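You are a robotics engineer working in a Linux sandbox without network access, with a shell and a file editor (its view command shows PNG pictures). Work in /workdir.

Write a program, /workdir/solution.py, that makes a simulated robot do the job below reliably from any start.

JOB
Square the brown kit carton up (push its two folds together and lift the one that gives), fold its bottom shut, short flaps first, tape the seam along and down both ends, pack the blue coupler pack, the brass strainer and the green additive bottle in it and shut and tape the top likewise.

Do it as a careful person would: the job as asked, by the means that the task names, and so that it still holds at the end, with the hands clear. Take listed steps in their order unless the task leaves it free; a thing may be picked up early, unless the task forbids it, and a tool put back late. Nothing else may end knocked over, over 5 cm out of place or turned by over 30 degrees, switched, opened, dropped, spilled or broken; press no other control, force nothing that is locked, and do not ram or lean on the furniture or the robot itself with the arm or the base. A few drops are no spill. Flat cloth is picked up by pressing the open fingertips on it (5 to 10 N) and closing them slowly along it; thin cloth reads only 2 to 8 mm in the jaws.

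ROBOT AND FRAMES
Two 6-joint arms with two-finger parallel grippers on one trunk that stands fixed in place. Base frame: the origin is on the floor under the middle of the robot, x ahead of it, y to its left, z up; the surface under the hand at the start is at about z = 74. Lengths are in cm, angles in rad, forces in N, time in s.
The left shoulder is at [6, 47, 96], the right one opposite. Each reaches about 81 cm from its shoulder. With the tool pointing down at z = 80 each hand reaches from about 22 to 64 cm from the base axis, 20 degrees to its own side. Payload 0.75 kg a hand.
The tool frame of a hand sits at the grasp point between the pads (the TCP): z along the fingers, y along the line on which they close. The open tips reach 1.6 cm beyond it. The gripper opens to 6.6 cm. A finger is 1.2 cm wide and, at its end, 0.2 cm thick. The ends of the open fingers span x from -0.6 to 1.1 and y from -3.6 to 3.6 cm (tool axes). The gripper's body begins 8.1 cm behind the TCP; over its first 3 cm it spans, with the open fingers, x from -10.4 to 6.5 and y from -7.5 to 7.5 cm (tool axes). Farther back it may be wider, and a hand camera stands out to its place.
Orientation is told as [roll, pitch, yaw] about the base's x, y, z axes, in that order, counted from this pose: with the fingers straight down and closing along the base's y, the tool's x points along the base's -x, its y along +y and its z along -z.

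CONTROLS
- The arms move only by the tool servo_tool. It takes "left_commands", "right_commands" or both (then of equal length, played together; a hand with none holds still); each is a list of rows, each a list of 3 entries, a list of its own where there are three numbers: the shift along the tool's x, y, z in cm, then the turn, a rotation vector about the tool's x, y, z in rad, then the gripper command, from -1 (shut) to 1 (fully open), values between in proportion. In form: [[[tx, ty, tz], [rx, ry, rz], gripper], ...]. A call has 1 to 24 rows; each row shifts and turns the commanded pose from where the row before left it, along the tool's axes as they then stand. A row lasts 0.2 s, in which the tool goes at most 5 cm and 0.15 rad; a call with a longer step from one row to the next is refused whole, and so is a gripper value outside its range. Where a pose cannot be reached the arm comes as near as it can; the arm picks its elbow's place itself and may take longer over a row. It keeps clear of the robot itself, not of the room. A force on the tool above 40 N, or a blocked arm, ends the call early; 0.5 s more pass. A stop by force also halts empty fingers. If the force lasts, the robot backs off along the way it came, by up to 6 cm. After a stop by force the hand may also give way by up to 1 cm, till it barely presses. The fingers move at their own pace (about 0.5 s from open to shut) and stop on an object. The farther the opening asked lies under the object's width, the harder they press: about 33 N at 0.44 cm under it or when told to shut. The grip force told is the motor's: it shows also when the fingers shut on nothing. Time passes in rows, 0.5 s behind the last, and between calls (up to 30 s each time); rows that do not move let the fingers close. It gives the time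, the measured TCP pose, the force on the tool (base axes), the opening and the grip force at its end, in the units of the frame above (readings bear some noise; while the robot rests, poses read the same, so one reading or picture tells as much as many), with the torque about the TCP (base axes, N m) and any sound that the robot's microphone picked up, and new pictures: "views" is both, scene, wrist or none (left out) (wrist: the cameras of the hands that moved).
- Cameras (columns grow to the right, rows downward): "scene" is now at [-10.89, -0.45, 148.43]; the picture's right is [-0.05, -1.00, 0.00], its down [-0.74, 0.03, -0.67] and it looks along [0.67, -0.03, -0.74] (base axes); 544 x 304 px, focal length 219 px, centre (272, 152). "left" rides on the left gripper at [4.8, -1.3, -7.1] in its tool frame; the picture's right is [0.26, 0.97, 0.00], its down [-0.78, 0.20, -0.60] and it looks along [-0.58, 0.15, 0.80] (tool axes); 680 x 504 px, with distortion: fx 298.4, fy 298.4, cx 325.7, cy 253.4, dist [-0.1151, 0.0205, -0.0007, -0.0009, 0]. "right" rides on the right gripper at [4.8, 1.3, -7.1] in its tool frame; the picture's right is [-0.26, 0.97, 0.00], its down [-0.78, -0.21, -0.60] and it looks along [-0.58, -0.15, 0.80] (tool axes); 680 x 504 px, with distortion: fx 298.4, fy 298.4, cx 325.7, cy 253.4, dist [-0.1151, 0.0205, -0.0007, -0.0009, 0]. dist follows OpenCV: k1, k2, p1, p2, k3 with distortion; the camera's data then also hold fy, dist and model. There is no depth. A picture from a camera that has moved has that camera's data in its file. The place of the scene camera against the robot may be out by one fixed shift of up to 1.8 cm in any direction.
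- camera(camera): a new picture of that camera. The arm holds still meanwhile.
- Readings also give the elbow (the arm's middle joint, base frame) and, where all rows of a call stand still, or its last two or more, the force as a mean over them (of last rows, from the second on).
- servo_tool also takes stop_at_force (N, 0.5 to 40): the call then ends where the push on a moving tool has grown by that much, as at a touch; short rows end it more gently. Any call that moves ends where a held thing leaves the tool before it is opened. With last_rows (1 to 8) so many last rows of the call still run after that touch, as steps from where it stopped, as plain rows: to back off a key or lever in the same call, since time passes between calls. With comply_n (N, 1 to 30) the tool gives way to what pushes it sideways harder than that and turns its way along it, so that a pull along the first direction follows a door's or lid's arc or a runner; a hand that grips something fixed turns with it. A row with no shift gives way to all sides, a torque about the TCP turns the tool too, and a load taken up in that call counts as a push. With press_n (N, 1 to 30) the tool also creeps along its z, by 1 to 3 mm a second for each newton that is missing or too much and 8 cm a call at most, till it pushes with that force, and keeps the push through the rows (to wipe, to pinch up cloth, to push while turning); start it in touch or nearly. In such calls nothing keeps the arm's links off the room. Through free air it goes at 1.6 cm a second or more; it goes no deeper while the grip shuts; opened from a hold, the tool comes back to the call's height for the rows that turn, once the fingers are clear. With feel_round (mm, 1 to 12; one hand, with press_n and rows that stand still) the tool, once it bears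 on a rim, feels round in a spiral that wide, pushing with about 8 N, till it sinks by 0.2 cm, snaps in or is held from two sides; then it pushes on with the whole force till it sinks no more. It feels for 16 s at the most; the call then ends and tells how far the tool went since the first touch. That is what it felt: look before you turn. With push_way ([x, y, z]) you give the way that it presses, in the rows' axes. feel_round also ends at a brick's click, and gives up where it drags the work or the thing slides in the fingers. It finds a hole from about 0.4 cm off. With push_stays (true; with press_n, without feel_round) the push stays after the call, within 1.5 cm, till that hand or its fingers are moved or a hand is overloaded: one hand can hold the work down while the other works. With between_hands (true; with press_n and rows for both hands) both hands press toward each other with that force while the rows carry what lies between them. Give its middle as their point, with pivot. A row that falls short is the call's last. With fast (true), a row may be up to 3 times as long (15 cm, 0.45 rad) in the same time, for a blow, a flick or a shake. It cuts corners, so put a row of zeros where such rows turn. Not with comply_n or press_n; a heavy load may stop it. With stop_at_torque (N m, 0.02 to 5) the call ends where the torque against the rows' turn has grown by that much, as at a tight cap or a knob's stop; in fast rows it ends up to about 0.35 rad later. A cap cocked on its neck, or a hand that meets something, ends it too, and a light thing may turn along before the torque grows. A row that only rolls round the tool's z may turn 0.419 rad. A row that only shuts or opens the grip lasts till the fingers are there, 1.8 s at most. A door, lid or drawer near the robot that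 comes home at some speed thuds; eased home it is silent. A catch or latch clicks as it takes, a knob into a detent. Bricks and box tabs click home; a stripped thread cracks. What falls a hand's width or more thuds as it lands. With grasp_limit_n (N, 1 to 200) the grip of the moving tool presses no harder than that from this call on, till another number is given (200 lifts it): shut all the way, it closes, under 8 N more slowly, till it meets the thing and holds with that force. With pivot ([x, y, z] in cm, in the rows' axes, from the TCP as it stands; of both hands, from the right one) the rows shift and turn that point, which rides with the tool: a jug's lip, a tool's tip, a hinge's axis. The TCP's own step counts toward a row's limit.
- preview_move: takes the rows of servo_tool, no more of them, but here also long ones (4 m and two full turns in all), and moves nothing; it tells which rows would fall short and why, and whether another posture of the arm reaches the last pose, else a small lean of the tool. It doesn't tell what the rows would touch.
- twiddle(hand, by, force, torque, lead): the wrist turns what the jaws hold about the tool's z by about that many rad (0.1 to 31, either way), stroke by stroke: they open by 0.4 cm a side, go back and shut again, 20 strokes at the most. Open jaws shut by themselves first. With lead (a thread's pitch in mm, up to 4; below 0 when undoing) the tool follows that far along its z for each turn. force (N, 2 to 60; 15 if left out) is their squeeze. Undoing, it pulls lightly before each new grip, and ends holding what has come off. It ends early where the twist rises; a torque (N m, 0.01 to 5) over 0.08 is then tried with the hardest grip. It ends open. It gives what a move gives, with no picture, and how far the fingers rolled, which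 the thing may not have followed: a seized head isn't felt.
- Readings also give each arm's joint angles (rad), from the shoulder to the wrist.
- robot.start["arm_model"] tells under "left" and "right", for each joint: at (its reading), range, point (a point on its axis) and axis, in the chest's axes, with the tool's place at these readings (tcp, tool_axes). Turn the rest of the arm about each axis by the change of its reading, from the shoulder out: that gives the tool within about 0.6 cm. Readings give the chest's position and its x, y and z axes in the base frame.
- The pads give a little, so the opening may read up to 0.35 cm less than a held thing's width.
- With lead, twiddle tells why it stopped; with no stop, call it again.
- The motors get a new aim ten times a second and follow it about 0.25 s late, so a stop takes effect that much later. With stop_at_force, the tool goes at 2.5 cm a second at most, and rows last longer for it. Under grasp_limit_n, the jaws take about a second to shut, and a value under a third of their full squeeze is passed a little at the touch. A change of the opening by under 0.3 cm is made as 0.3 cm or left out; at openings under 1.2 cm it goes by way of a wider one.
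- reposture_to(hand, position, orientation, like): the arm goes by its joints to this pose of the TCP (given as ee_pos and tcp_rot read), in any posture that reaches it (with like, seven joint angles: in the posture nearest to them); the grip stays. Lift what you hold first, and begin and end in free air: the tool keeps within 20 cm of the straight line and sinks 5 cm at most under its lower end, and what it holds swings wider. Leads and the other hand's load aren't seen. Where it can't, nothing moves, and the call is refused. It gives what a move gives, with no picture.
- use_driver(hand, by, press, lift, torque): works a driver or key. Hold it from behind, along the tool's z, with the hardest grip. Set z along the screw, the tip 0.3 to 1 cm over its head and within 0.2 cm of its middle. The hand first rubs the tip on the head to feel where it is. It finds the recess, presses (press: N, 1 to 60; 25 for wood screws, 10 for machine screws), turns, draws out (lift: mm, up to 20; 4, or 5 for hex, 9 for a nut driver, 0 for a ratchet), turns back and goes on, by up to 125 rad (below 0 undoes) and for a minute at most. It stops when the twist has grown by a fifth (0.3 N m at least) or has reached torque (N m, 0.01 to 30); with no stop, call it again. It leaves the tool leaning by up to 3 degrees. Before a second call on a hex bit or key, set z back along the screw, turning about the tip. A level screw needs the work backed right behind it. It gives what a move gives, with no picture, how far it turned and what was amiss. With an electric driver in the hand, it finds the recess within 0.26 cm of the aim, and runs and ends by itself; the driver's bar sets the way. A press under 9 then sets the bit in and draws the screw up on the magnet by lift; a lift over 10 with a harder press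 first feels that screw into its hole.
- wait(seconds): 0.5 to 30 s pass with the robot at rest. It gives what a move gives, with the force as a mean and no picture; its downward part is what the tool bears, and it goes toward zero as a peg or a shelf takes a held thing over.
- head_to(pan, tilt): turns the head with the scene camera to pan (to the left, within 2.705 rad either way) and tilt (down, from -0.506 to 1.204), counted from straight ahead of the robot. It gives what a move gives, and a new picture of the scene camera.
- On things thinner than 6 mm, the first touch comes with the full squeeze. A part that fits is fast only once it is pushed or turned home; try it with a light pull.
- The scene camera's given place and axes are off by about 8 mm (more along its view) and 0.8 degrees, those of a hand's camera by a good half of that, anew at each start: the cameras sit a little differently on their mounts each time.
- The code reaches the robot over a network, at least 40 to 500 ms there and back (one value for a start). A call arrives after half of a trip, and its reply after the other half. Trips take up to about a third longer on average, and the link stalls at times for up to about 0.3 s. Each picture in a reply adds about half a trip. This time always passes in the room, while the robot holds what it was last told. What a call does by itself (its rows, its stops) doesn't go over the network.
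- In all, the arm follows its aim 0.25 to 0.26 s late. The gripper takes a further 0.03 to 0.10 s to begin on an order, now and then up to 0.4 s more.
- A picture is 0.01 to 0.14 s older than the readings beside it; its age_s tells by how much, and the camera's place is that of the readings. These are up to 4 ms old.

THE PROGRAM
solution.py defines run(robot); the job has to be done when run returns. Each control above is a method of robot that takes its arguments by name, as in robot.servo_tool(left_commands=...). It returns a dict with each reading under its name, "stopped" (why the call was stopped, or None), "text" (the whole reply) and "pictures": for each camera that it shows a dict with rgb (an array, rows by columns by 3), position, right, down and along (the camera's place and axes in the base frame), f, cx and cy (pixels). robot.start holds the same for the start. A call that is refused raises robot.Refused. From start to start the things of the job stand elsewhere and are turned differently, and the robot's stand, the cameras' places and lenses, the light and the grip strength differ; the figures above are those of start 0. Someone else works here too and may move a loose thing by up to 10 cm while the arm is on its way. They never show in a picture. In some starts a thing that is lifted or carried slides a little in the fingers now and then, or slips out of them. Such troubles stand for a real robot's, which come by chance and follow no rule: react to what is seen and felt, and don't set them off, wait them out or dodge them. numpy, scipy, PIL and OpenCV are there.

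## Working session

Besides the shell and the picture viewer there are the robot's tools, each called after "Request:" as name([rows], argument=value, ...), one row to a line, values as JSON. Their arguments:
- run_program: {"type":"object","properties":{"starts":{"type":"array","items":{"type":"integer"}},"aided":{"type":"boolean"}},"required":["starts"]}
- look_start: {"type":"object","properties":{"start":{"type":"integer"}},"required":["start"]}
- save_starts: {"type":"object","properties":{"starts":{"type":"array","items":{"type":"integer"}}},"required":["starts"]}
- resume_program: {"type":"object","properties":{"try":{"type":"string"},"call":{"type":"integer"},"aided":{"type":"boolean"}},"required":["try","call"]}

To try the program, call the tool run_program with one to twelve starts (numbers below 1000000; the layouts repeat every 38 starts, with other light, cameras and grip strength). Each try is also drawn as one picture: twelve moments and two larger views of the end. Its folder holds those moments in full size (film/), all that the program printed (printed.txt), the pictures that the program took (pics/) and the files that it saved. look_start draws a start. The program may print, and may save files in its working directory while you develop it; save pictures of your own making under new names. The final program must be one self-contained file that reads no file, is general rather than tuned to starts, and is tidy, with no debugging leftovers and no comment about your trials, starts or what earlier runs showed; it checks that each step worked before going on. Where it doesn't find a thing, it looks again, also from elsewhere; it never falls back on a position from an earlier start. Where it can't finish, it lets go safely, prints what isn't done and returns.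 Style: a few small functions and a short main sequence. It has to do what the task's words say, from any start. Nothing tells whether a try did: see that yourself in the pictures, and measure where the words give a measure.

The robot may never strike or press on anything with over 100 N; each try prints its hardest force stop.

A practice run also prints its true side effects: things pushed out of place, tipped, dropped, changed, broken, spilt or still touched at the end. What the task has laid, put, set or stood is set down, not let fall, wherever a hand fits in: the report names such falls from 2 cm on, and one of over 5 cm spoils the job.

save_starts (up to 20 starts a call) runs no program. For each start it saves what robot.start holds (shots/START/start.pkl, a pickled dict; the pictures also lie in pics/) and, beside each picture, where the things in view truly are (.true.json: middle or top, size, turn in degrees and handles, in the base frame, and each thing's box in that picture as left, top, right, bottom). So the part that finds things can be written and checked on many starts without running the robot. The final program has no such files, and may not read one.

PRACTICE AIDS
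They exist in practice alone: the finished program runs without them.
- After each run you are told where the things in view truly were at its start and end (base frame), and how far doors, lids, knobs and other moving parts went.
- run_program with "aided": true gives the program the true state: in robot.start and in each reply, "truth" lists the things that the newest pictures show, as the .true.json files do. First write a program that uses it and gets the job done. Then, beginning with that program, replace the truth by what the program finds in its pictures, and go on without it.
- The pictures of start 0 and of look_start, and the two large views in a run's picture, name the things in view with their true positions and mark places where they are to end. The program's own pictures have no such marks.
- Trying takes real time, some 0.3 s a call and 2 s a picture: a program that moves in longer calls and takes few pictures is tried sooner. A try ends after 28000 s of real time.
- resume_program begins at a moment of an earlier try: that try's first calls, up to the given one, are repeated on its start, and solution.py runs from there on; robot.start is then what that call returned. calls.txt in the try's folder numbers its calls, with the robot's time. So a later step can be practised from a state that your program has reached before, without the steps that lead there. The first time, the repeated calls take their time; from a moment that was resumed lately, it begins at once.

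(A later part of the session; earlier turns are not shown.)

View /workdir/tmp/sc0.png

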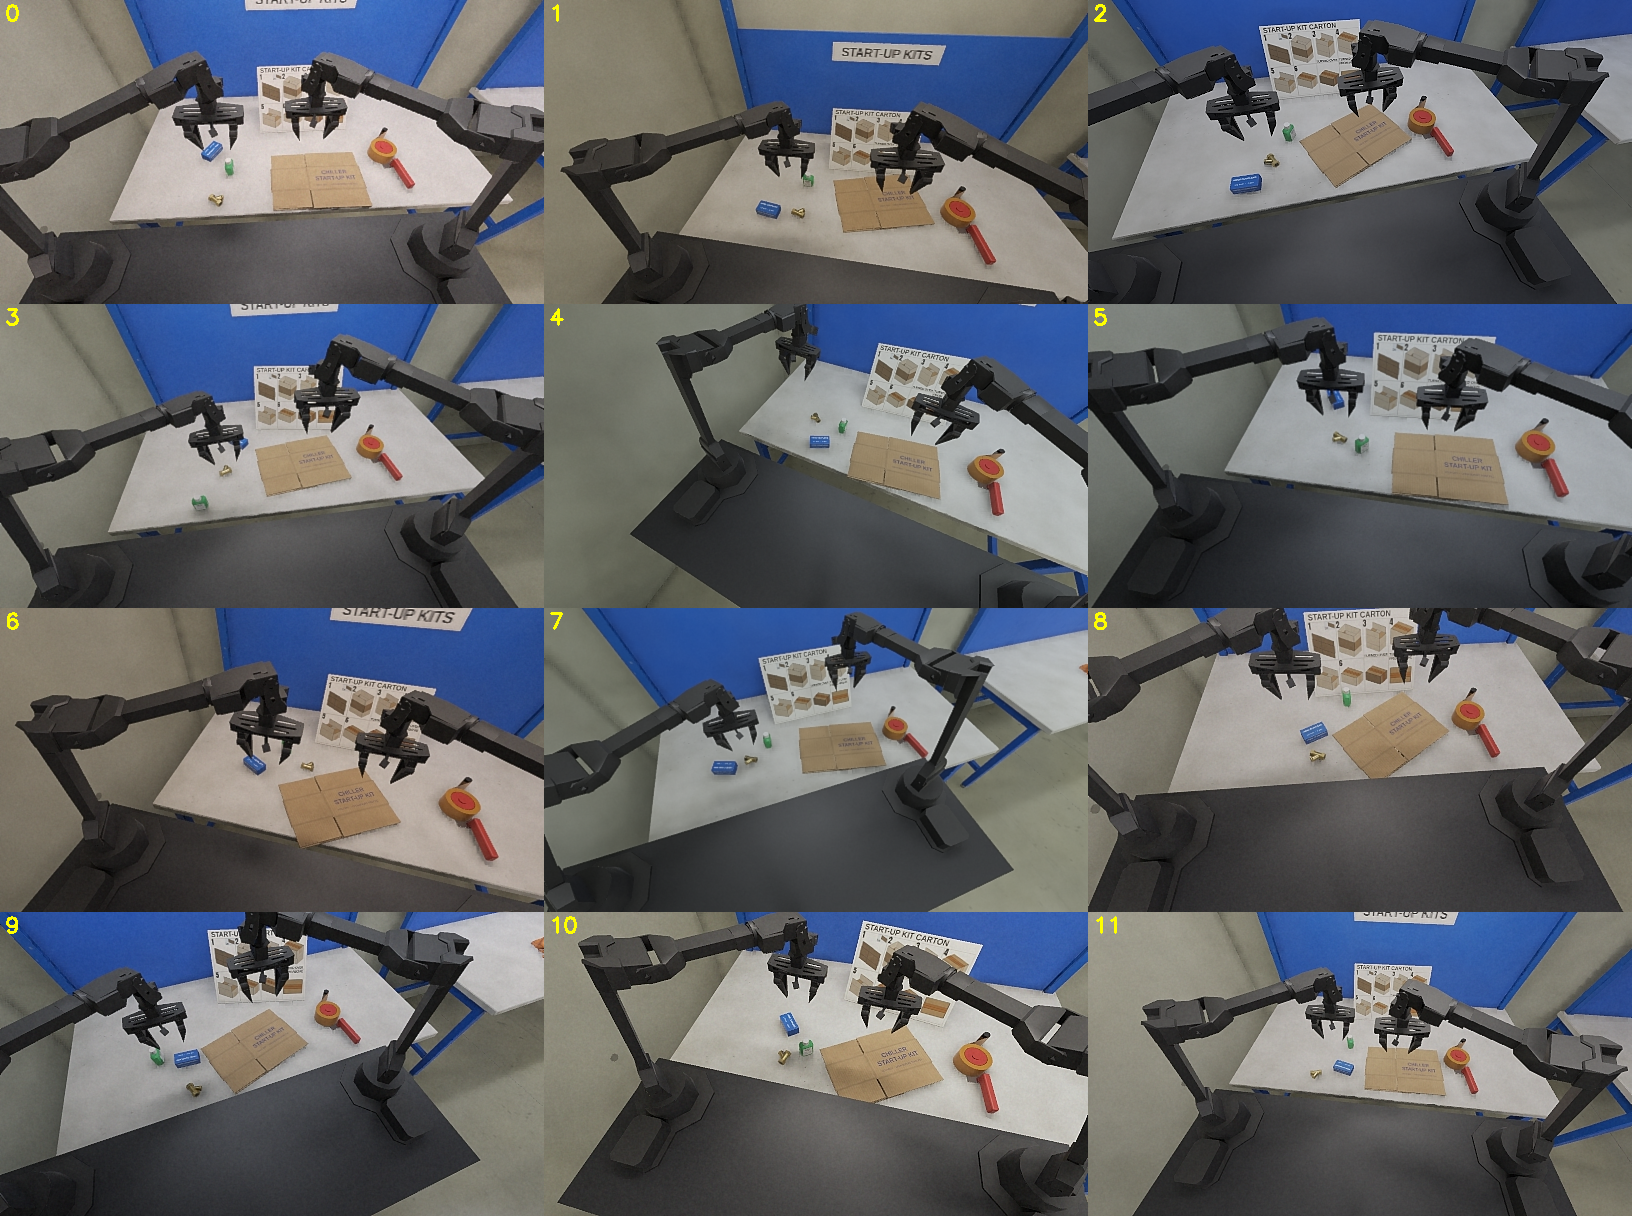

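View /workdir/tmp/sc1.png

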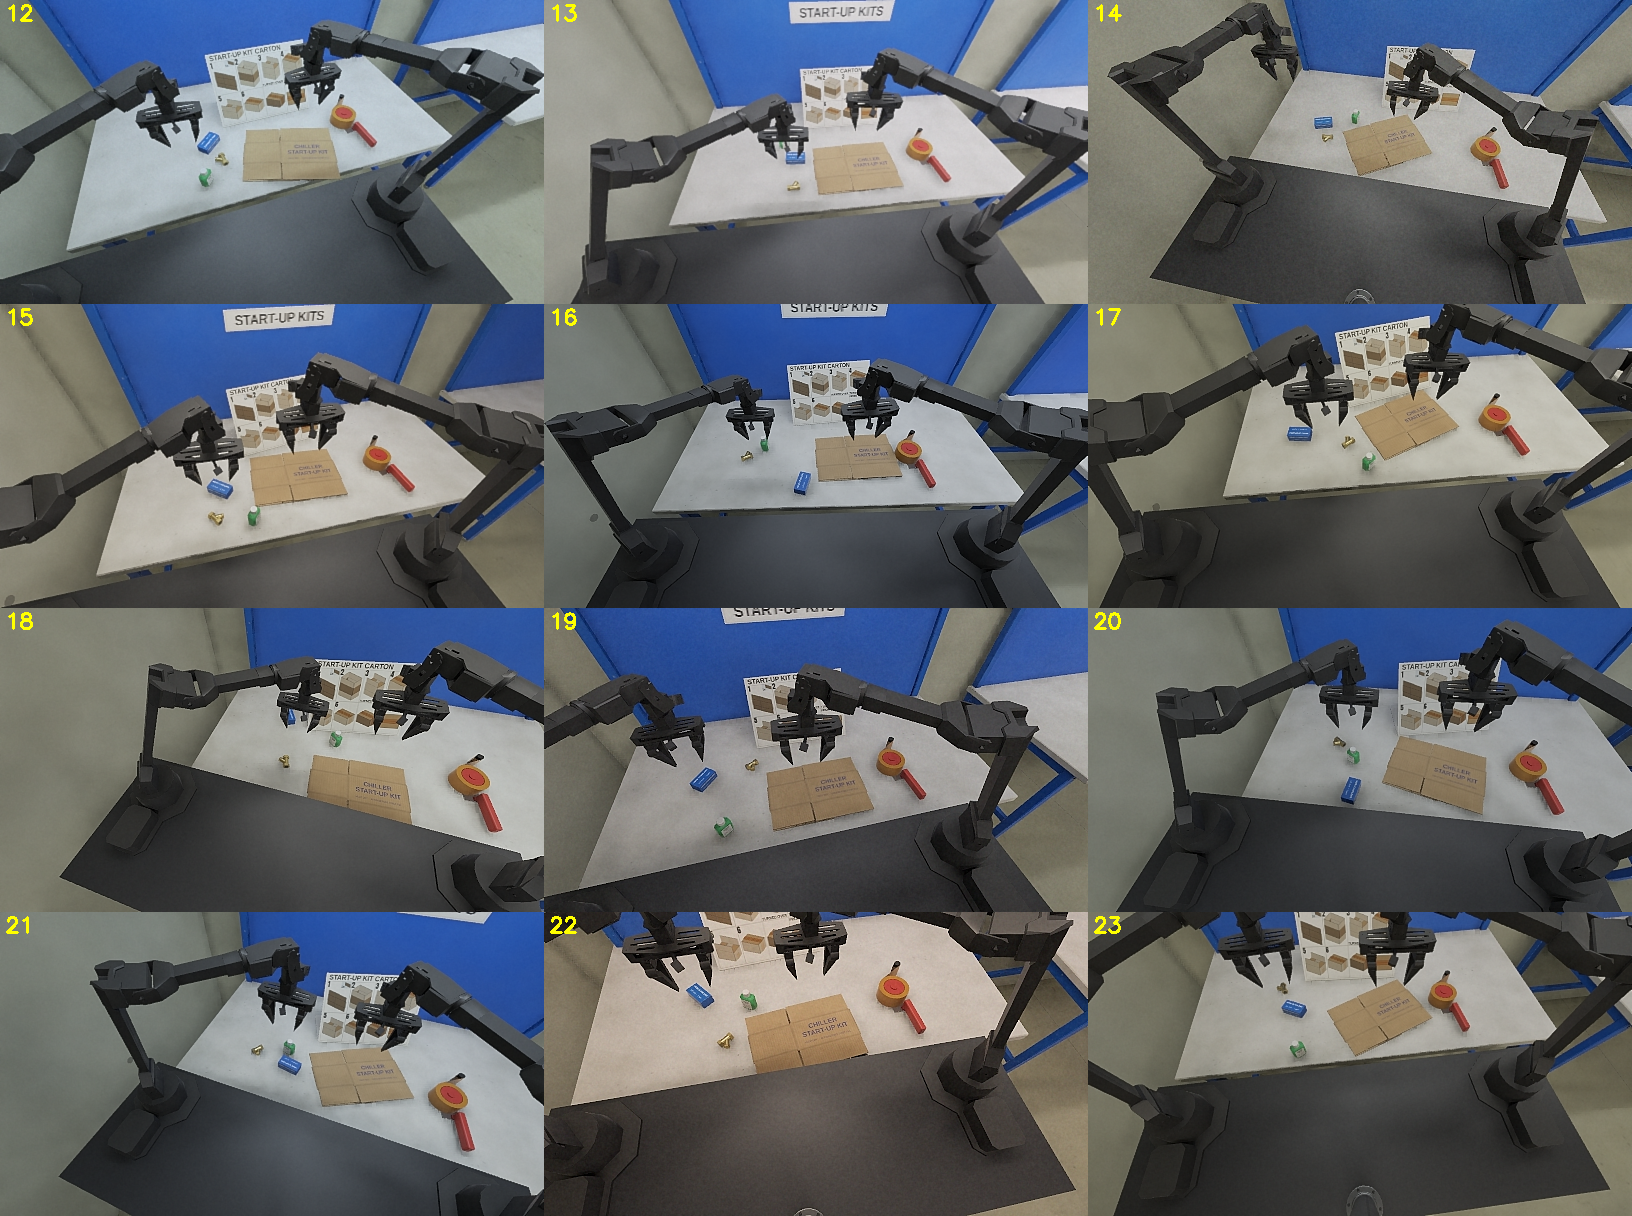

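```bash
cd /workdir && python3 -c "import mujoco; print(mujoco.__version__)"; python3 - <<'E'
import json
for s in [2,8,10]:
    T={}
    for c in ['scene','left','right']:
        for t in json.load(open(f'shots/{s}/pics/000_{c}.true.json'))['things']: T[t['name']]=t
    if s==10:
        for t in T.values(): print(t)
names=set()
for s in range(38):
    for c in ['scene','left','right']:
        for t in json.load(open(f'shots/{s}/pics/000_{c}.true.json'))['things']: names.add(t['name'])
print(names)
E
```

```text
3.10.0
{'name': 'brown kit carton', 'centre': [33.5, -4.5, 74.2], 'size': [22.0, 11.1, 0.4], 'yaw': -59.0, 'tilt': 0, 'foot_top_z': [74.0, 74.3]}
{'name': 'blue coupler pack', 'centre': [47.4, 25.7, 75.7], 'size': [9.0, 4.8, 3.4], 'yaw': -142.0, 'tilt': 0, 'foot_top_z': [74.0, 77.4], 'box': [600, 95, 687, 187]}
{'name': 'brown kit carton inside', 'top': [29.3, -7.1, 81.8], 'size': [20.8, 13.8], 'yaw': -59.0}
{'name': 'brass strainer', 'centre': [32.2, 23.9, 75.2], 'size': [5.2, 4.7, 2.4], 'yaw': -14.0, 'tilt': 0, 'foot_top_z': [74.0, 76.4], 'box': [630, -15, 685, 13]}
{'name': 'green additive bottle', 'centre': [36.7, 15.9, 77.9], 'size': [5.0, 3.2, 7.8], 'yaw': 124.0, 'tilt': 0, 'foot_top_z': [74.0, 81.8], 'box': [536, 14, 657, 101]}
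{'name': 'brown kit carton left wall', 'centre': [31.7, -1.5, 74.8], 'moves': 'turns', 'axis': [-0.85, -0.52, 0.0], 'pivot': [35.6, -7.9, 74.9], 'now': 2.0, 'shut_open': [90.0, 0.0], 'box': [268, -32, 486, 162]}
{'name': 'brown kit carton left bottom flap', 'centre': [24.0, -6.2, 74.8], 'handles': [[22.8, -9.8, 74.9]], 'moves': 'turns', 'axis': [0.52, -0.85, 0.03], 'pivot': [27.3, -4.2, 74.8], 'now': 0.0, 'shut_open': [90.0, 0.0], 'box': [192, -33, 359, 84]}
{'name': 'brown kit carton left top flap', 'centre': [39.4, 3.2, 74.8], 'handles': [[41.9, 4.7, 74.8]], 'moves': 'turns', 'axis': [-0.52, 0.85, -0.03], 'pivot': [36.1, 1.2, 74.8], 'now': 0.0, 'shut_open': [90.0, 0.0], 'box': [357, 26, 526, 206]}
{'name': 'brown kit carton front bottom flap', 'centre': [25.5, -9.4, 74.2], 'handles': [[21.1, -7.9, 74.2]], 'moves': 'turns', 'axis': [-0.52, 0.85, 0.0], 'pivot': [28.8, -7.4, 74.2], 'now': 0.0, 'shut_open': [90.0, 0.0], 'box': [189, -32, 272, 85]}
{'name': 'brown kit carton front top flap', 'centre': [41.6, 0.4, 74.2], 'handles': [[44.1, 1.9, 74.2]], 'moves': 'turns', 'axis': [0.52, -0.85, 0.0], 'pivot': [38.3, -1.6, 74.2], 'now': 0.0, 'shut_open': [90.0, 0.0], 'box': [358, 91, 526, 209]}
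{'name': 'brown kit carton back wall', 'centre': [41.4, -17.3, 75.1], 'moves': 'turns', 'axis': [-0.85, -0.52, 0.0], 'pivot': [47.1, -26.7, 74.9], 'now': 178.0, 'shut_open': [90.0, 0.0], 'box': [161, 79, 361, 290]}
{'name': 'brown kit carton back bottom flap', 'centre': [33.4, -22.2, 75.1], 'handles': [[32.7, -26.8, 75.1]], 'moves': 'turns', 'axis': [0.52, -0.85, 0.0], 'pivot': [36.6, -20.2, 75.1], 'now': 0.0, 'shut_open': [90.0, 0.0], 'box': [102, 18, 266, 241]}
{'name': 'brown kit carton back top flap', 'centre': [49.4, -12.4, 75.1], 'handles': [[51.9, -10.8, 75.1]], 'moves': 'turns', 'axis': [-0.52, 0.85, 0.0], 'pivot': [46.1, -14.4, 75.1], 'now': 0.0, 'shut_open': [90.0, 0.0], 'box': [243, 165, 407, 315]}
{'name': 'leaflet', 'centre': [73.6, -15.3, 87.3], 'size': [42.0, 19.3, 26.5], 'yaw': -99.0, 'tilt': 0, 'foot_top_z': [74.0, 100.5], 'box': [188, 309, 551, 534]}
{'name': 'red tape gun', 'centre': [41.4, -43.8, 76.9], 'size': [30.7, 12.5, 5.8], 'yaw': 5.0, 'tilt': 0, 'foot_top_z': [74.0, 79.8], 'handles': [[32.2, -46.3, 76.9]], 'box': [-39, 159, 130, 317]}
{'red tape gun', 'green additive bottle', 'blue coupler pack', 'brown kit carton front top flap', 'brown kit carton inside', 'leaflet', 'brown kit carton left wall', 'brass strainer', 'brown kit carton', 'brown kit carton left bottom flap', 'brown kit carton back top flap', 'brown kit carton back wall', 'brown kit carton left top flap', 'brown kit carton front bottom flap', 'brown kit carton back bottom flap'}
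```

```bash
cd /workdir && mkdir -p dev
cat > solution.py <<'E'
import numpy as np, cv2
from scipy.spatial.transform import Rotation as Rot
R0=np.diag([-1.,1,-1])
def pose(r,h):
    return np.array(r[h+'_ee_pos']), Rot.from_euler('xyz',r[h+'_tcp_rot']).as_matrix()@R0
def rows(p0,A,p1,B,g,v=3.0,w=0.12):
    rv=Rot.from_matrix(A.T@B).as_rotvec()
    n=int(max(1,np.ceil(np.linalg.norm(p1-p0)/v),np.ceil(np.linalg.norm(rv)/w)))
    out=[]
    for i in range(n):
        Ri=A@Rot.from_rotvec(rv*i/n).as_matrix()
        out.append([list(Ri.T@(p1-p0)/n),list(rv/n),g])
    return out
def run(robot):
    r=robot.start
    def go(h,p,rpy,g=1,views='wrist'):
        nonlocal r
        p0,A=pose(r,h)
        B=Rot.from_euler('xyz',rpy).as_matrix()@R0
        rs=rows(p0,A,np.array(p,float),B,g)
        for i in range(0,len(rs),24):
            r=robot.servo_tool(**{h+'_commands':rs[i:i+24]},views=views if i+24>=len(rs) else 'none')
        print('GO',h,p,rpy,len(rs),'->',r[h+'_ee_pos'],r[h+'_tcp_rot'],r[h+'_wrist_force'],r['t'],r['stopped'])
    r=robot.servo_tool(right_commands=[[[0,0,0],[0,0,0],1]]*2)
    print(r['text']); print(r.keys())
    for i in range(3):
        r=robot.servo_tool(right_commands=[[[0,0,0.1],[0,0,0],1]]*2); print(r['t'],r['right_ee_pos'],r['right_tcp_rot'],r['right_wrist_force'])
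    for i in range(4):
        r=robot.servo_tool(right_commands=[[[0,0,2*(-1)**i],[0,0,0],1]]*2); print(r['t'],r['right_ee_pos'],r['right_tcp_rot'],r['right_wrist_force'])
    for i in range(4):
        r=robot.servo_tool(right_commands=[[[0,2*(-1)**i,0],[0,0,0],1]]*2); print(r['t'],r['right_ee_pos'],r['right_tcp_rot'],r['right_wrist_force'])
    print(robot.preview_move(right_commands=[[[-30,0,0],[0,0,0],1]]*2))
    go('right',[55,-17,98],[0,-0.6,0])
    go('right',[45,-44,95],[0,0,0])
    go('right',[42,-44,92],[0,0.6,0])
    go('right',[52,-44,87],[0,0.6,0])
    go('right',[50,-52,84],[0,0,1.57])
    go('right',[50,-53,80],[0,-0.6,1.57])
    go('right',[50,-52,90],[0,0,1.57])
    go('right',[50,-35,90],[0,0,0])
    go('right',[50,-35,84],[0,0,-1.57])
    go('right',[58,-38,82],[0,0,-2.3])
    go('right',[50,-35,95],[0,0,-1.57],views='both')
    print(r['text']); print(r.get('truth'))
E
```

```text
(no output)
```

Request:
run_program(starts=[10], aided=true)

```text
start 10: the program ran to its end; ended at 43 s after 24 calls; force stops 0; side effects: none; picture: runs/004_start10/film.png
truly, at the start (base frame, cm): brown kit carton middle [33.5, -4.5, 74.2], turned -59.0 degrees; blue coupler pack middle [47.4, 25.7, 75.7], turned -142.0 degrees; brown kit carton inside top [29.3, -7.1, 81.8], turned -59.0 degrees; brass strainer middle [32.2, 23.9, 75.2], turned -14.0 degrees; green additive bottle middle [36.7, 15.9, 77.9], turned 124.0 degrees; brown kit carton left wall middle [31.7, -1.5, 74.8], turned to 2.0 degrees (shut 90.0, open 0.0); brown kit carton left bottom flap middle [24.0, -6.2, 74.8], turned to 0.0 degrees (shut 90.0, open 0.0); brown kit carton left top flap middle [39.4, 3.2, 74.8], turned to 0.0 degrees (shut 90.0, open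 0.0); brown kit carton front bottom flap middle [25.5, -9.4, 74.2], turned to 0.0 degrees (shut 90.0, open 0.0); brown kit carton front top flap middle [41.6, 0.4, 74.2], turned to 0.0 degrees (shut 90.0, open 0.0); brown kit carton back wall middle [41.4, -17.3, 75.1], turned to 178.0 degrees (shut 90.0, open 0.0); brown kit carton back bottom flap middle [33.4, -22.2, 75.1], turned to 0.0 degrees (shut 90.0, open 0.0); brown kit carton back top flap middle [49.4, -12.4, 75.1], turned to 0.0 degrees (shut 90.0, open 0.0); leaflet middle [73.6, -15.3, 87.3], turned -99.0 degrees; red tape gun middle [41.4, -43.8, 76.9], turned 5.0 degrees
truly, at the end (base frame, cm): brown kit carton middle [33.5, -4.5, 74.2], turned -59.0 degrees; blue coupler pack middle [47.4, 25.7, 75.7], turned -142.0 degrees; brown kit carton inside top [29.3, -7.1, 81.8], turned -59.0 degrees; brass strainer middle [32.2, 23.9, 75.2], turned -14.0 degrees; green additive bottle middle [36.7, 15.9, 77.9], turned 124.0 degrees; red tape gun middle [41.4, -43.8, 76.9], turned 5.0 degrees; brown kit carton right wall middle [43.2, -20.3, 74.4], turned to 2.0 degrees (shut 90.0, open 0.0); brown kit carton right bottom flap middle [35.5, -25.0, 74.4], turned to -0.0 degrees (shut 90.0, open 0.0); brown kit carton back wall middle [41.4, -17.3, 75.1], turned to 178.0 degrees (shut 90.0, open 0.0); brown kit carton back bottom flap middle [33.4, -22.2, 75.1], turned to 0.0 degrees (shut 90.0, open 0.0); brown kit carton back top flap middle [49.4, -12.4, 75.1], turned to 0.0 degrees (shut 90.0, open 0.0); brown kit carton left top flap middle [39.4, 3.2, 74.8], turned to 0.0 degrees (shut 90.0, open 0.0); brown kit carton front top flap middle [41.6, 0.4, 74.2], turned to 0.0 degrees (shut 90.0,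 open 0.0); leaflet middle [73.6, -15.3, 87.3], turned -99.0 degrees; brown kit carton left wall middle [31.7, -1.5, 74.8], turned to 2.0 degrees (shut 90.0, open 0.0); brown kit carton left bottom flap middle [24.0, -6.2, 74.8], turned to 0.0 degrees (shut 90.0, open 0.0)
truly, parts that move: brown kit carton left wall turns from 90 (shut) to 0 (open) degrees: 2 at the start, 2 to 2 on the way, 2 at the end; brown kit carton left bottom flap turns from 90 (shut) to 0 (open) degrees: 0 at the start, 0 to 0 on the way, 0 at the end; brown kit carton left top flap turns from 90 (shut) to 0 (open) degrees: 0 at the start, 0 to 0 on the way, 0 at the end; brown kit carton front bottom flap turns from 90 (shut) to 0 (open) degrees: 0 at the start, 0 to 0 on the way, 0 at the end; brown kit carton front top flap turns from 90 (shut) to 0 (open) degrees: 0 at the start, 0 to 0 on the way, 0 at the end; brown kit carton back wall turns from 90 (shut) to 0 (open) degrees: 178 at the start, 178 to 178 on the way, 178 at the end; brown kit carton back bottom flap turns from 90 (shut) to 0 (open) degrees: 0 at the start, 0 to 0 on the way, 0 at the end; brown kit carton back top flap turns from 90 (shut) to 0 (open) degrees: 0 at the start, 0 to 0 on the way, 0 at the end
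], 'yaw': -59.0}, {'name': 'brass strainer', 'centre': [32.2, 23.9, 75.2], 'size': [5.2, 4.7, 2.4], 'yaw': -14.0, 'tilt': 0, 'foot_top_z': [74.0, 76.4]}, {'name': 'green additive bottle', 'centre': [36.7, 15.9, 77.9], 'size': [5.0, 3.2, 7.8], 'yaw': 124.0, 'tilt': 0, 'foot_top_z': [74.0, 81.8]}, {'name': 'red tape gun', 'centre': [41.4, -43.8, 76.9], 'size': [30.7, 12.5, 5.8], 'yaw': 5.0, 'tilt': 0, 'foot_top_z': [74.0, 79.8], 'handles': [[32.2, -46.3, 76.9]]}, {'name': 'brown kit carton right wall', 'centre': [43.2, -20.3, 74.4], 'moves': 'turns', 'axis': [-0.85, -0.52, 0.0], 'pivot': [39.3, -13.9, 74.3], 'now': 2.0, 'shut_open': [90.0, 0.0]}, {'name': 'brown kit carton right bottom flap', 'centre': [35.5, -25.0, 74.4], 'handles': [[31.8, -24.5, 74.4]], 'moves': 'turns', 'axis': [-0.52, 0.85, -0.03], 'pivot': [38.8, -23.0, 74.4], 'now': -0.0, 'shut_open': [90.0, 0.0]}, {'name': 'brown kit carton back wall', 'centre': [41.4, -17.3, 75.1], 'moves': 'turns', 'axis': [-0.85, -0.52, 0.0], 'pivot': [47.1, -26.7, 74.9], 'now': 178.0, 'shut_open': [90.0, 0.0]}, {'name': 'brown kit carton back bottom flap', 'centre': [33.4, -22.2, 75.1], 'handles': [[32.7, -26.8, 75.1]], 'moves': 'turns', 'axis': [0.52, -0.85, 0.0], 'pivot': [36.6, -20.2, 75.1], 'now': 0.0, 'shut_open': [90.0, 0.0]}, {'name': 'brown kit carton back top flap', 'centre': [49.4, -12.4, 75.1], 'handles': [[51.9, -10.8, 75.1]], 'moves': 'turns', 'axis': [-0.52, 0.85, 0.0], 'pivot': [46.1, -14.4, 75.1], 'now': 0.0, 'shut_open': [90.0, 0.0]}, {'name': 'brown kit carton left top flap', 'centre': [39.4, 3.2, 74.8], 'handles': [[41.9, 4.7, 74.8]], 'moves': 'turns', 'axis': [-0.52, 0.85, -0.03], 'pivot': [36.1, 1.2, 74.8], 'now': 0.0, 'shut_open': [90.0, 0.0]}, {'name': 'brown kit carton front top flap', 'centre': [41.6, 0.4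, 74.2], 'handles': [[44.1, 1.9, 74.2]], 'moves': 'turns', 'axis': [0.52, -0.85, 0.0], 'pivot': [38.3, -1.6, 74.2], 'now': 0.0, 'shut_open': [90.0, 0.0]}, {'name': 'leaflet', 'centre': [73.6, -15.3, 87.3], 'size': [42.0, 19.3, 26.5], 'yaw': -99.0, 'tilt': 0, 'foot_top_z': [74.0, 100.5]}, {'name': 'brown kit carton left wall', 'centre': [31.7, -1.5, 74.8], 'moves': 'turns', 'axis': [-0.85, -0.52, 0.0], 'pivot': [35.6, -7.9, 74.9], 'now': 2.0, 'shut_open': [90.0, 0.0]}, {'name': 'brown kit carton left bottom flap', 'centre': [24.0, -6.2, 74.8], 'handles': [[22.8, -9.8, 74.9]], 'moves': 'turns', 'axis': [0.52, -0.85, 0.03], 'pivot': [27.3, -4.2, 74.8], 'now': 0.0, 'shut_open': [90.0, 0.0]}]
```

```bash
cd /workdir/runs/004_start10 && ls . pics film && cut -c1-600 printed.txt | head -60; head -30 calls.txt | cut -c1-200
```

```text
.:
calls.txt
film
film.png
pics
printed.txt
solution.py

film:
00_0s.png
01_6s.png
02_6s.png
03_12s.png
04_19s.png
05_27s.png
06_27s.png
07_35s.png
08_40s.png
09_43s.png
10_43s.png
11_43s.png

pics:
000_left.json
000_left.png
000_right.json
000_right.png
000_scene.json
000_scene.png
016_right.json
016_right.png
017_right.json
017_right.png
019_right.json
019_right.png
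020_right.json
020_right.png
021_right.json
021_right.png
023_right.json
023_right.png
024_right.json
024_right.png
025_right.json
025_right.png
027_right.json
027_right.png
028_right.json
028_right.png
030_right.json
030_right.png
030_scene.json
030_scene.png
t: 1.1
left_ee_pos: [37.89, 17.74, 100.71]
left_tcp_rot: [0.009, 0.009, -0.002]
left_wrist_force: [-1.1, 1.8, -0.4]
left_mean force: [-0.84, 1.19, -1.43]
left_wrist_torque: [-0.06, -0.09, -0.02]
left_grip_width: 6.6
left_grasp_force: 0.0
left_joint angles: [0.742, 0.265, 0.0, 1.395, 0.0, 1.494, 0.74]
left_elbow: [16.02, 37.81, 123.39]
right_ee_pos: [34.77, -6.48, 97.5]
right_tcp_rot: [-0.012, 0.007, 0.002]
right_wrist_force: [0.1, -0.9, -1.0]
right_mean force: [-0.56, -0.55, -0.4]
right_wrist_torque: [-0.04, 0.0, -0.01]
right_grip_width: 6.6
right_grasp_force: 0.1
right_joint angles: [0.953, 0.517, 0.0, 1.108, 0.0, 1.529, 0.951]
right_elbow: [17.6, -30.7, 119.11]
right joints allow a turn about the tool's z of: [2.094, -4.014]
chest position: [0.0, 0.0, 96.0]
chest axes: [[1.0, 0.0, 0.0], [0.0, 1.0, 0.0], [0.0, 0.0, 1.0]]
head pan, tilt: [0.225, 1.002]
dict_keys(['stopped', 'text', 't', 'left_ee_pos', 'left_tcp_rot', 'left_wrist_force', 'left_mean force', 'left_wrist_torque', 'left_grip_width', 'left_grasp_force', 'left_joint angles', 'left_elbow', 'right_ee_pos', 'right_tcp_rot', 'right_wrist_force', 'right_mean force', 'right_wrist_torque', 'right_grip_width', 'right_grasp_force', 'right_joint angles', 'right_elbow', "right joints allow a turn about the tool's z of", 'chest position', 'chest axes', 'head pan, tilt', 'truth', 'pictures'])
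2.2 [34.77, -6.48, 97.5] [-0.01, 0.007, 0.002] [1.0, 0.2, 0.1]
3.4 [34.8, -6.41, 97.43] [-0.009, 0.005, 0.002] [1.9, 2.0, 2.2]
4.6 [34.79, -6.46, 97.15] [-0.009, 0.005, 0.002] [2.2, 2.1, 1.3]
5.7 [34.84, -6.38, 93.83] [0.001, -0.002, 0.002] [0.9, 0.7, 1.0]
6.9 [34.67, -6.64, 96.07] [-0.023, 0.016, 0.002] [-1.8, -1.1, -2.6]
8.1 [34.68, -6.62, 93.23] [-0.005, 0.003, 0.002] [0.5, 1.7, 2.1]
9.2 [34.61, -6.73, 95.89] [-0.026, 0.017, 0.0] [-0.5, -1.4, -1.5]
10.4 [34.69, -2.93, 97.26] [-0.003, 0.002, 0.004] [-3.0, -6.0, -1.1]
11.5 [34.68, -6.48, 95.67] [-0.03, 0.021, 0.0] [3.6, 4.8, -0.3]
12.7 [34.93, -2.75, 97.17] [-0.003, 0.002, 0.002] [-3.7, -5.2, -1.7]
13.8 [34.64, -6.32, 95.71] [-0.032, 0.021, 0.0] [4.3, 4.9, 1.2]
{'stopped': None, 'text': 'right hand would fall short: row 1, 2 (row 1: the arm is stretched; short by 19.2 cm and 0.0 rad; no clear posture reaches the last pose from here)', 'right hand would fall short': 'row 1, 2 (row 1: the arm is stretched; short by 19.2 cm and 0.0 rad; no clear posture reaches the last pose from here)', 'truth': [{'name': 'brown kit carton', 'centre': [33.5, -4.5, 74.2], 'size': [22.0, 11.1, 0.4], 'yaw': -59.0, 'tilt': 0, 'foot_top_z': [74.0, 74.3]}, {'name': 'blue coupler pack', 'centre': [47.4, 25.7, 75.7], 'size': [9.0, 4.8, 3.4], 'yaw': -142.0, 'tilt': 0, 'foot_top
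GO right [55, -17, 98] [0, -0.6, 0] 8 -> [54.85, -17.17, 98.17] [0.021, -0.588, -0.014] [3.3, 3.9, 0.9] 16.5 None
GO right [45, -44, 95] [0, 0, 0] 10 -> [45.54, -43.65, 94.96] [0.019, -0.011, 0.003] [5.1, 0.0, -0.3] 19.4 None
GO right [42, -44, 92] [0, 0.6, 0] 6 -> [41.91, -44.34, 92.84] [0.003, 0.576, 0.004] [-4.0, 0.0, -0.5] 21.4 None
GO right [52, -44, 87] [0, 0.6, 0] 4 -> [51.74, -44.05, 87.11] [0.0, 0.604, 0.0] [-6.2, -0.3, 0.0] 23.1 None
GO right [50, -52, 84] [0, 0, 1.57] 14 -> [49.91, -51.8, 82.4] [0.035, 0.0, 1.562] [3.7, 0.5, -0.1] 26.8 None
GO right [50, -53, 80] [0, -0.6, 1.57] 6 -> [50.27, -53.04, 81.52] [-0.04, -0.593, 1.597] [-4.3, 1.2, 0.4] 28.9 None
GO right [50, -52, 90] [0, 0, 1.57] 5 -> [49.71, -52.03, 88.23] [0.035, -0.02, 1.566] [-0.6, 0.7, -3.3] 30.8 None
GO right [50, -35, 90] [0, 0, 0] 14 -> [49.93, -35.33, 91.04] [-0.015, -0.023, 0.009] [-3.8, -0.4, -1.1] 34.5 None
GO right [50, -35, 84] [0, 0, -1.57] 14 -> [50.61, -34.87, 84.84] [0.019, -0.002, -1.566] [0.7, 0.7, 1.9] 38.2 None
GO right [58, -38, 82] [0, 0, -2.3] 7 -> [57.61, -37.98, 81.63] [-0.005, -0.005, -2.299] [-5.4, 0.0, 0.6] 40.5 None
GO right [50, -35, 95] [0, 0, -1.57] 7 -> [50.41, -35.01, 93.48] [-0.021, -0.007, -1.588] [5.1, 0.2, -0.2] 42.8 None
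t: 42.8
left_ee_pos: [37.93, 17.8, 100.72]
left_tcp_rot: [0.009, 0.01, 0.0]
left_wrist_force: [-0.1, 0.4, 0.0]
left_wrist_torque: [-0.03, 0.0, 0.0]
left_grip_width: 6.6
left_grasp_force: 0.1
left_joint angles: [0.74, 0.267, 0.0, 1.393, 0.002, 1.496, 0.74]
left_elbow: [16.08, 37.8, 123.4]
right_ee_pos: [50.41, -35.01, 93.48]
right_tcp_rot: [-0.021, -0.007, -1.588]
right_wrist_force: [5.1, 0.2, -0.2]
right_wrist_torque: [0.07, -0.1, -0.04]
1 1.1 s servo_tool
2 2.2 s servo_tool
3 3.4 s servo_tool
4 4.6 s servo_tool
5 5.7 s servo_tool
6 6.9 s servo_tool
7 8.1 s servo_tool
8 9.2 s servo_tool
9 10.4 s servo_tool
10 11.5 s servo_tool
11 12.7 s servo_tool
12 13.8 s servo_tool
13 14.1 s preview_move
14 16.5 s servo_tool
15 19.4 s servo_tool
16 21.4 s servo_tool
17 23.1 s servo_tool
18 26.8 s servo_tool
19 28.9 s servo_tool
20 30.8 s servo_tool
21 34.5 s servo_tool
22 38.2 s servo_tool
23 40.5 s servo_tool
24 42.8 s servo_tool
```

View /workdir/runs/004_start10/film.png

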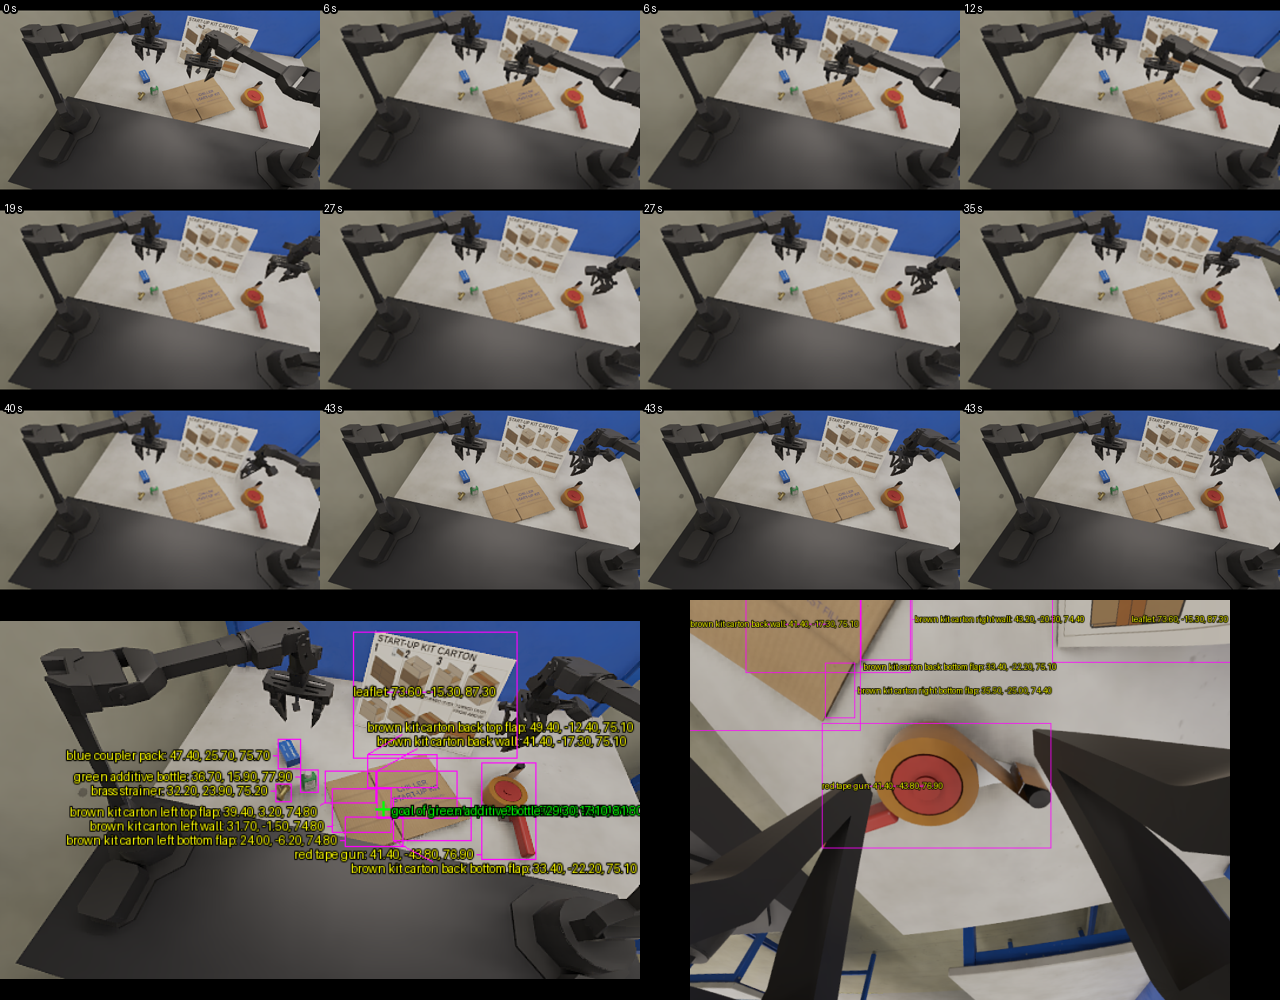

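```bash
cd /workdir && cat > dev/mont.py <<'E'
import sys,cv2,numpy as np,glob,os
# usage: mont.py out cols scale files...
out,cols,sc=sys.argv[1],int(sys.argv[2]),float(sys.argv[3])
ims=[]
for f in sys.argv[4:]:
    im=cv2.imread(f)
    if 'ROT' in os.environ and im.shape[1]==680: im=im[::-1,::-1].copy()
    if 'CROP' in os.environ:
        a,b,c,d=map(int,os.environ['CROP'].split(',')); im=im[b:d,a:c]
    im=cv2.resize(im,None,fx=sc,fy=sc,interpolation=cv2.INTER_CUBIC if sc>1 else cv2.INTER_AREA)
    cv2.putText(im,os.path.basename(f)[:-4],(3,14),0,0.5,(0,255,255),1)
    ims.append(im)
H=max(i.shape[0] for i in ims);W=max(i.shape[1] for i in ims)
ims=[np.pad(i,((0,H-i.shape[0]),(0,W-i.shape[1]),(0,0))) for i in ims]
while len(ims)%cols: ims.append(ims[0]*0)
cv2.imwrite(out,np.vstack([np.hstack(ims[i:i+cols]) for i in range(0,len(ims),cols)]))
E
P=runs/004_start10/pics; ROT=1 python3 dev/mont.py tmp/a.png 1 1.8 $P/016_right.png; ROT=1 python3 dev/mont.py tmp/b.png 3 0.9 $P/0{17,19,20,21,23,24,25,27,28}_right.png
```

```text
(no output)
```

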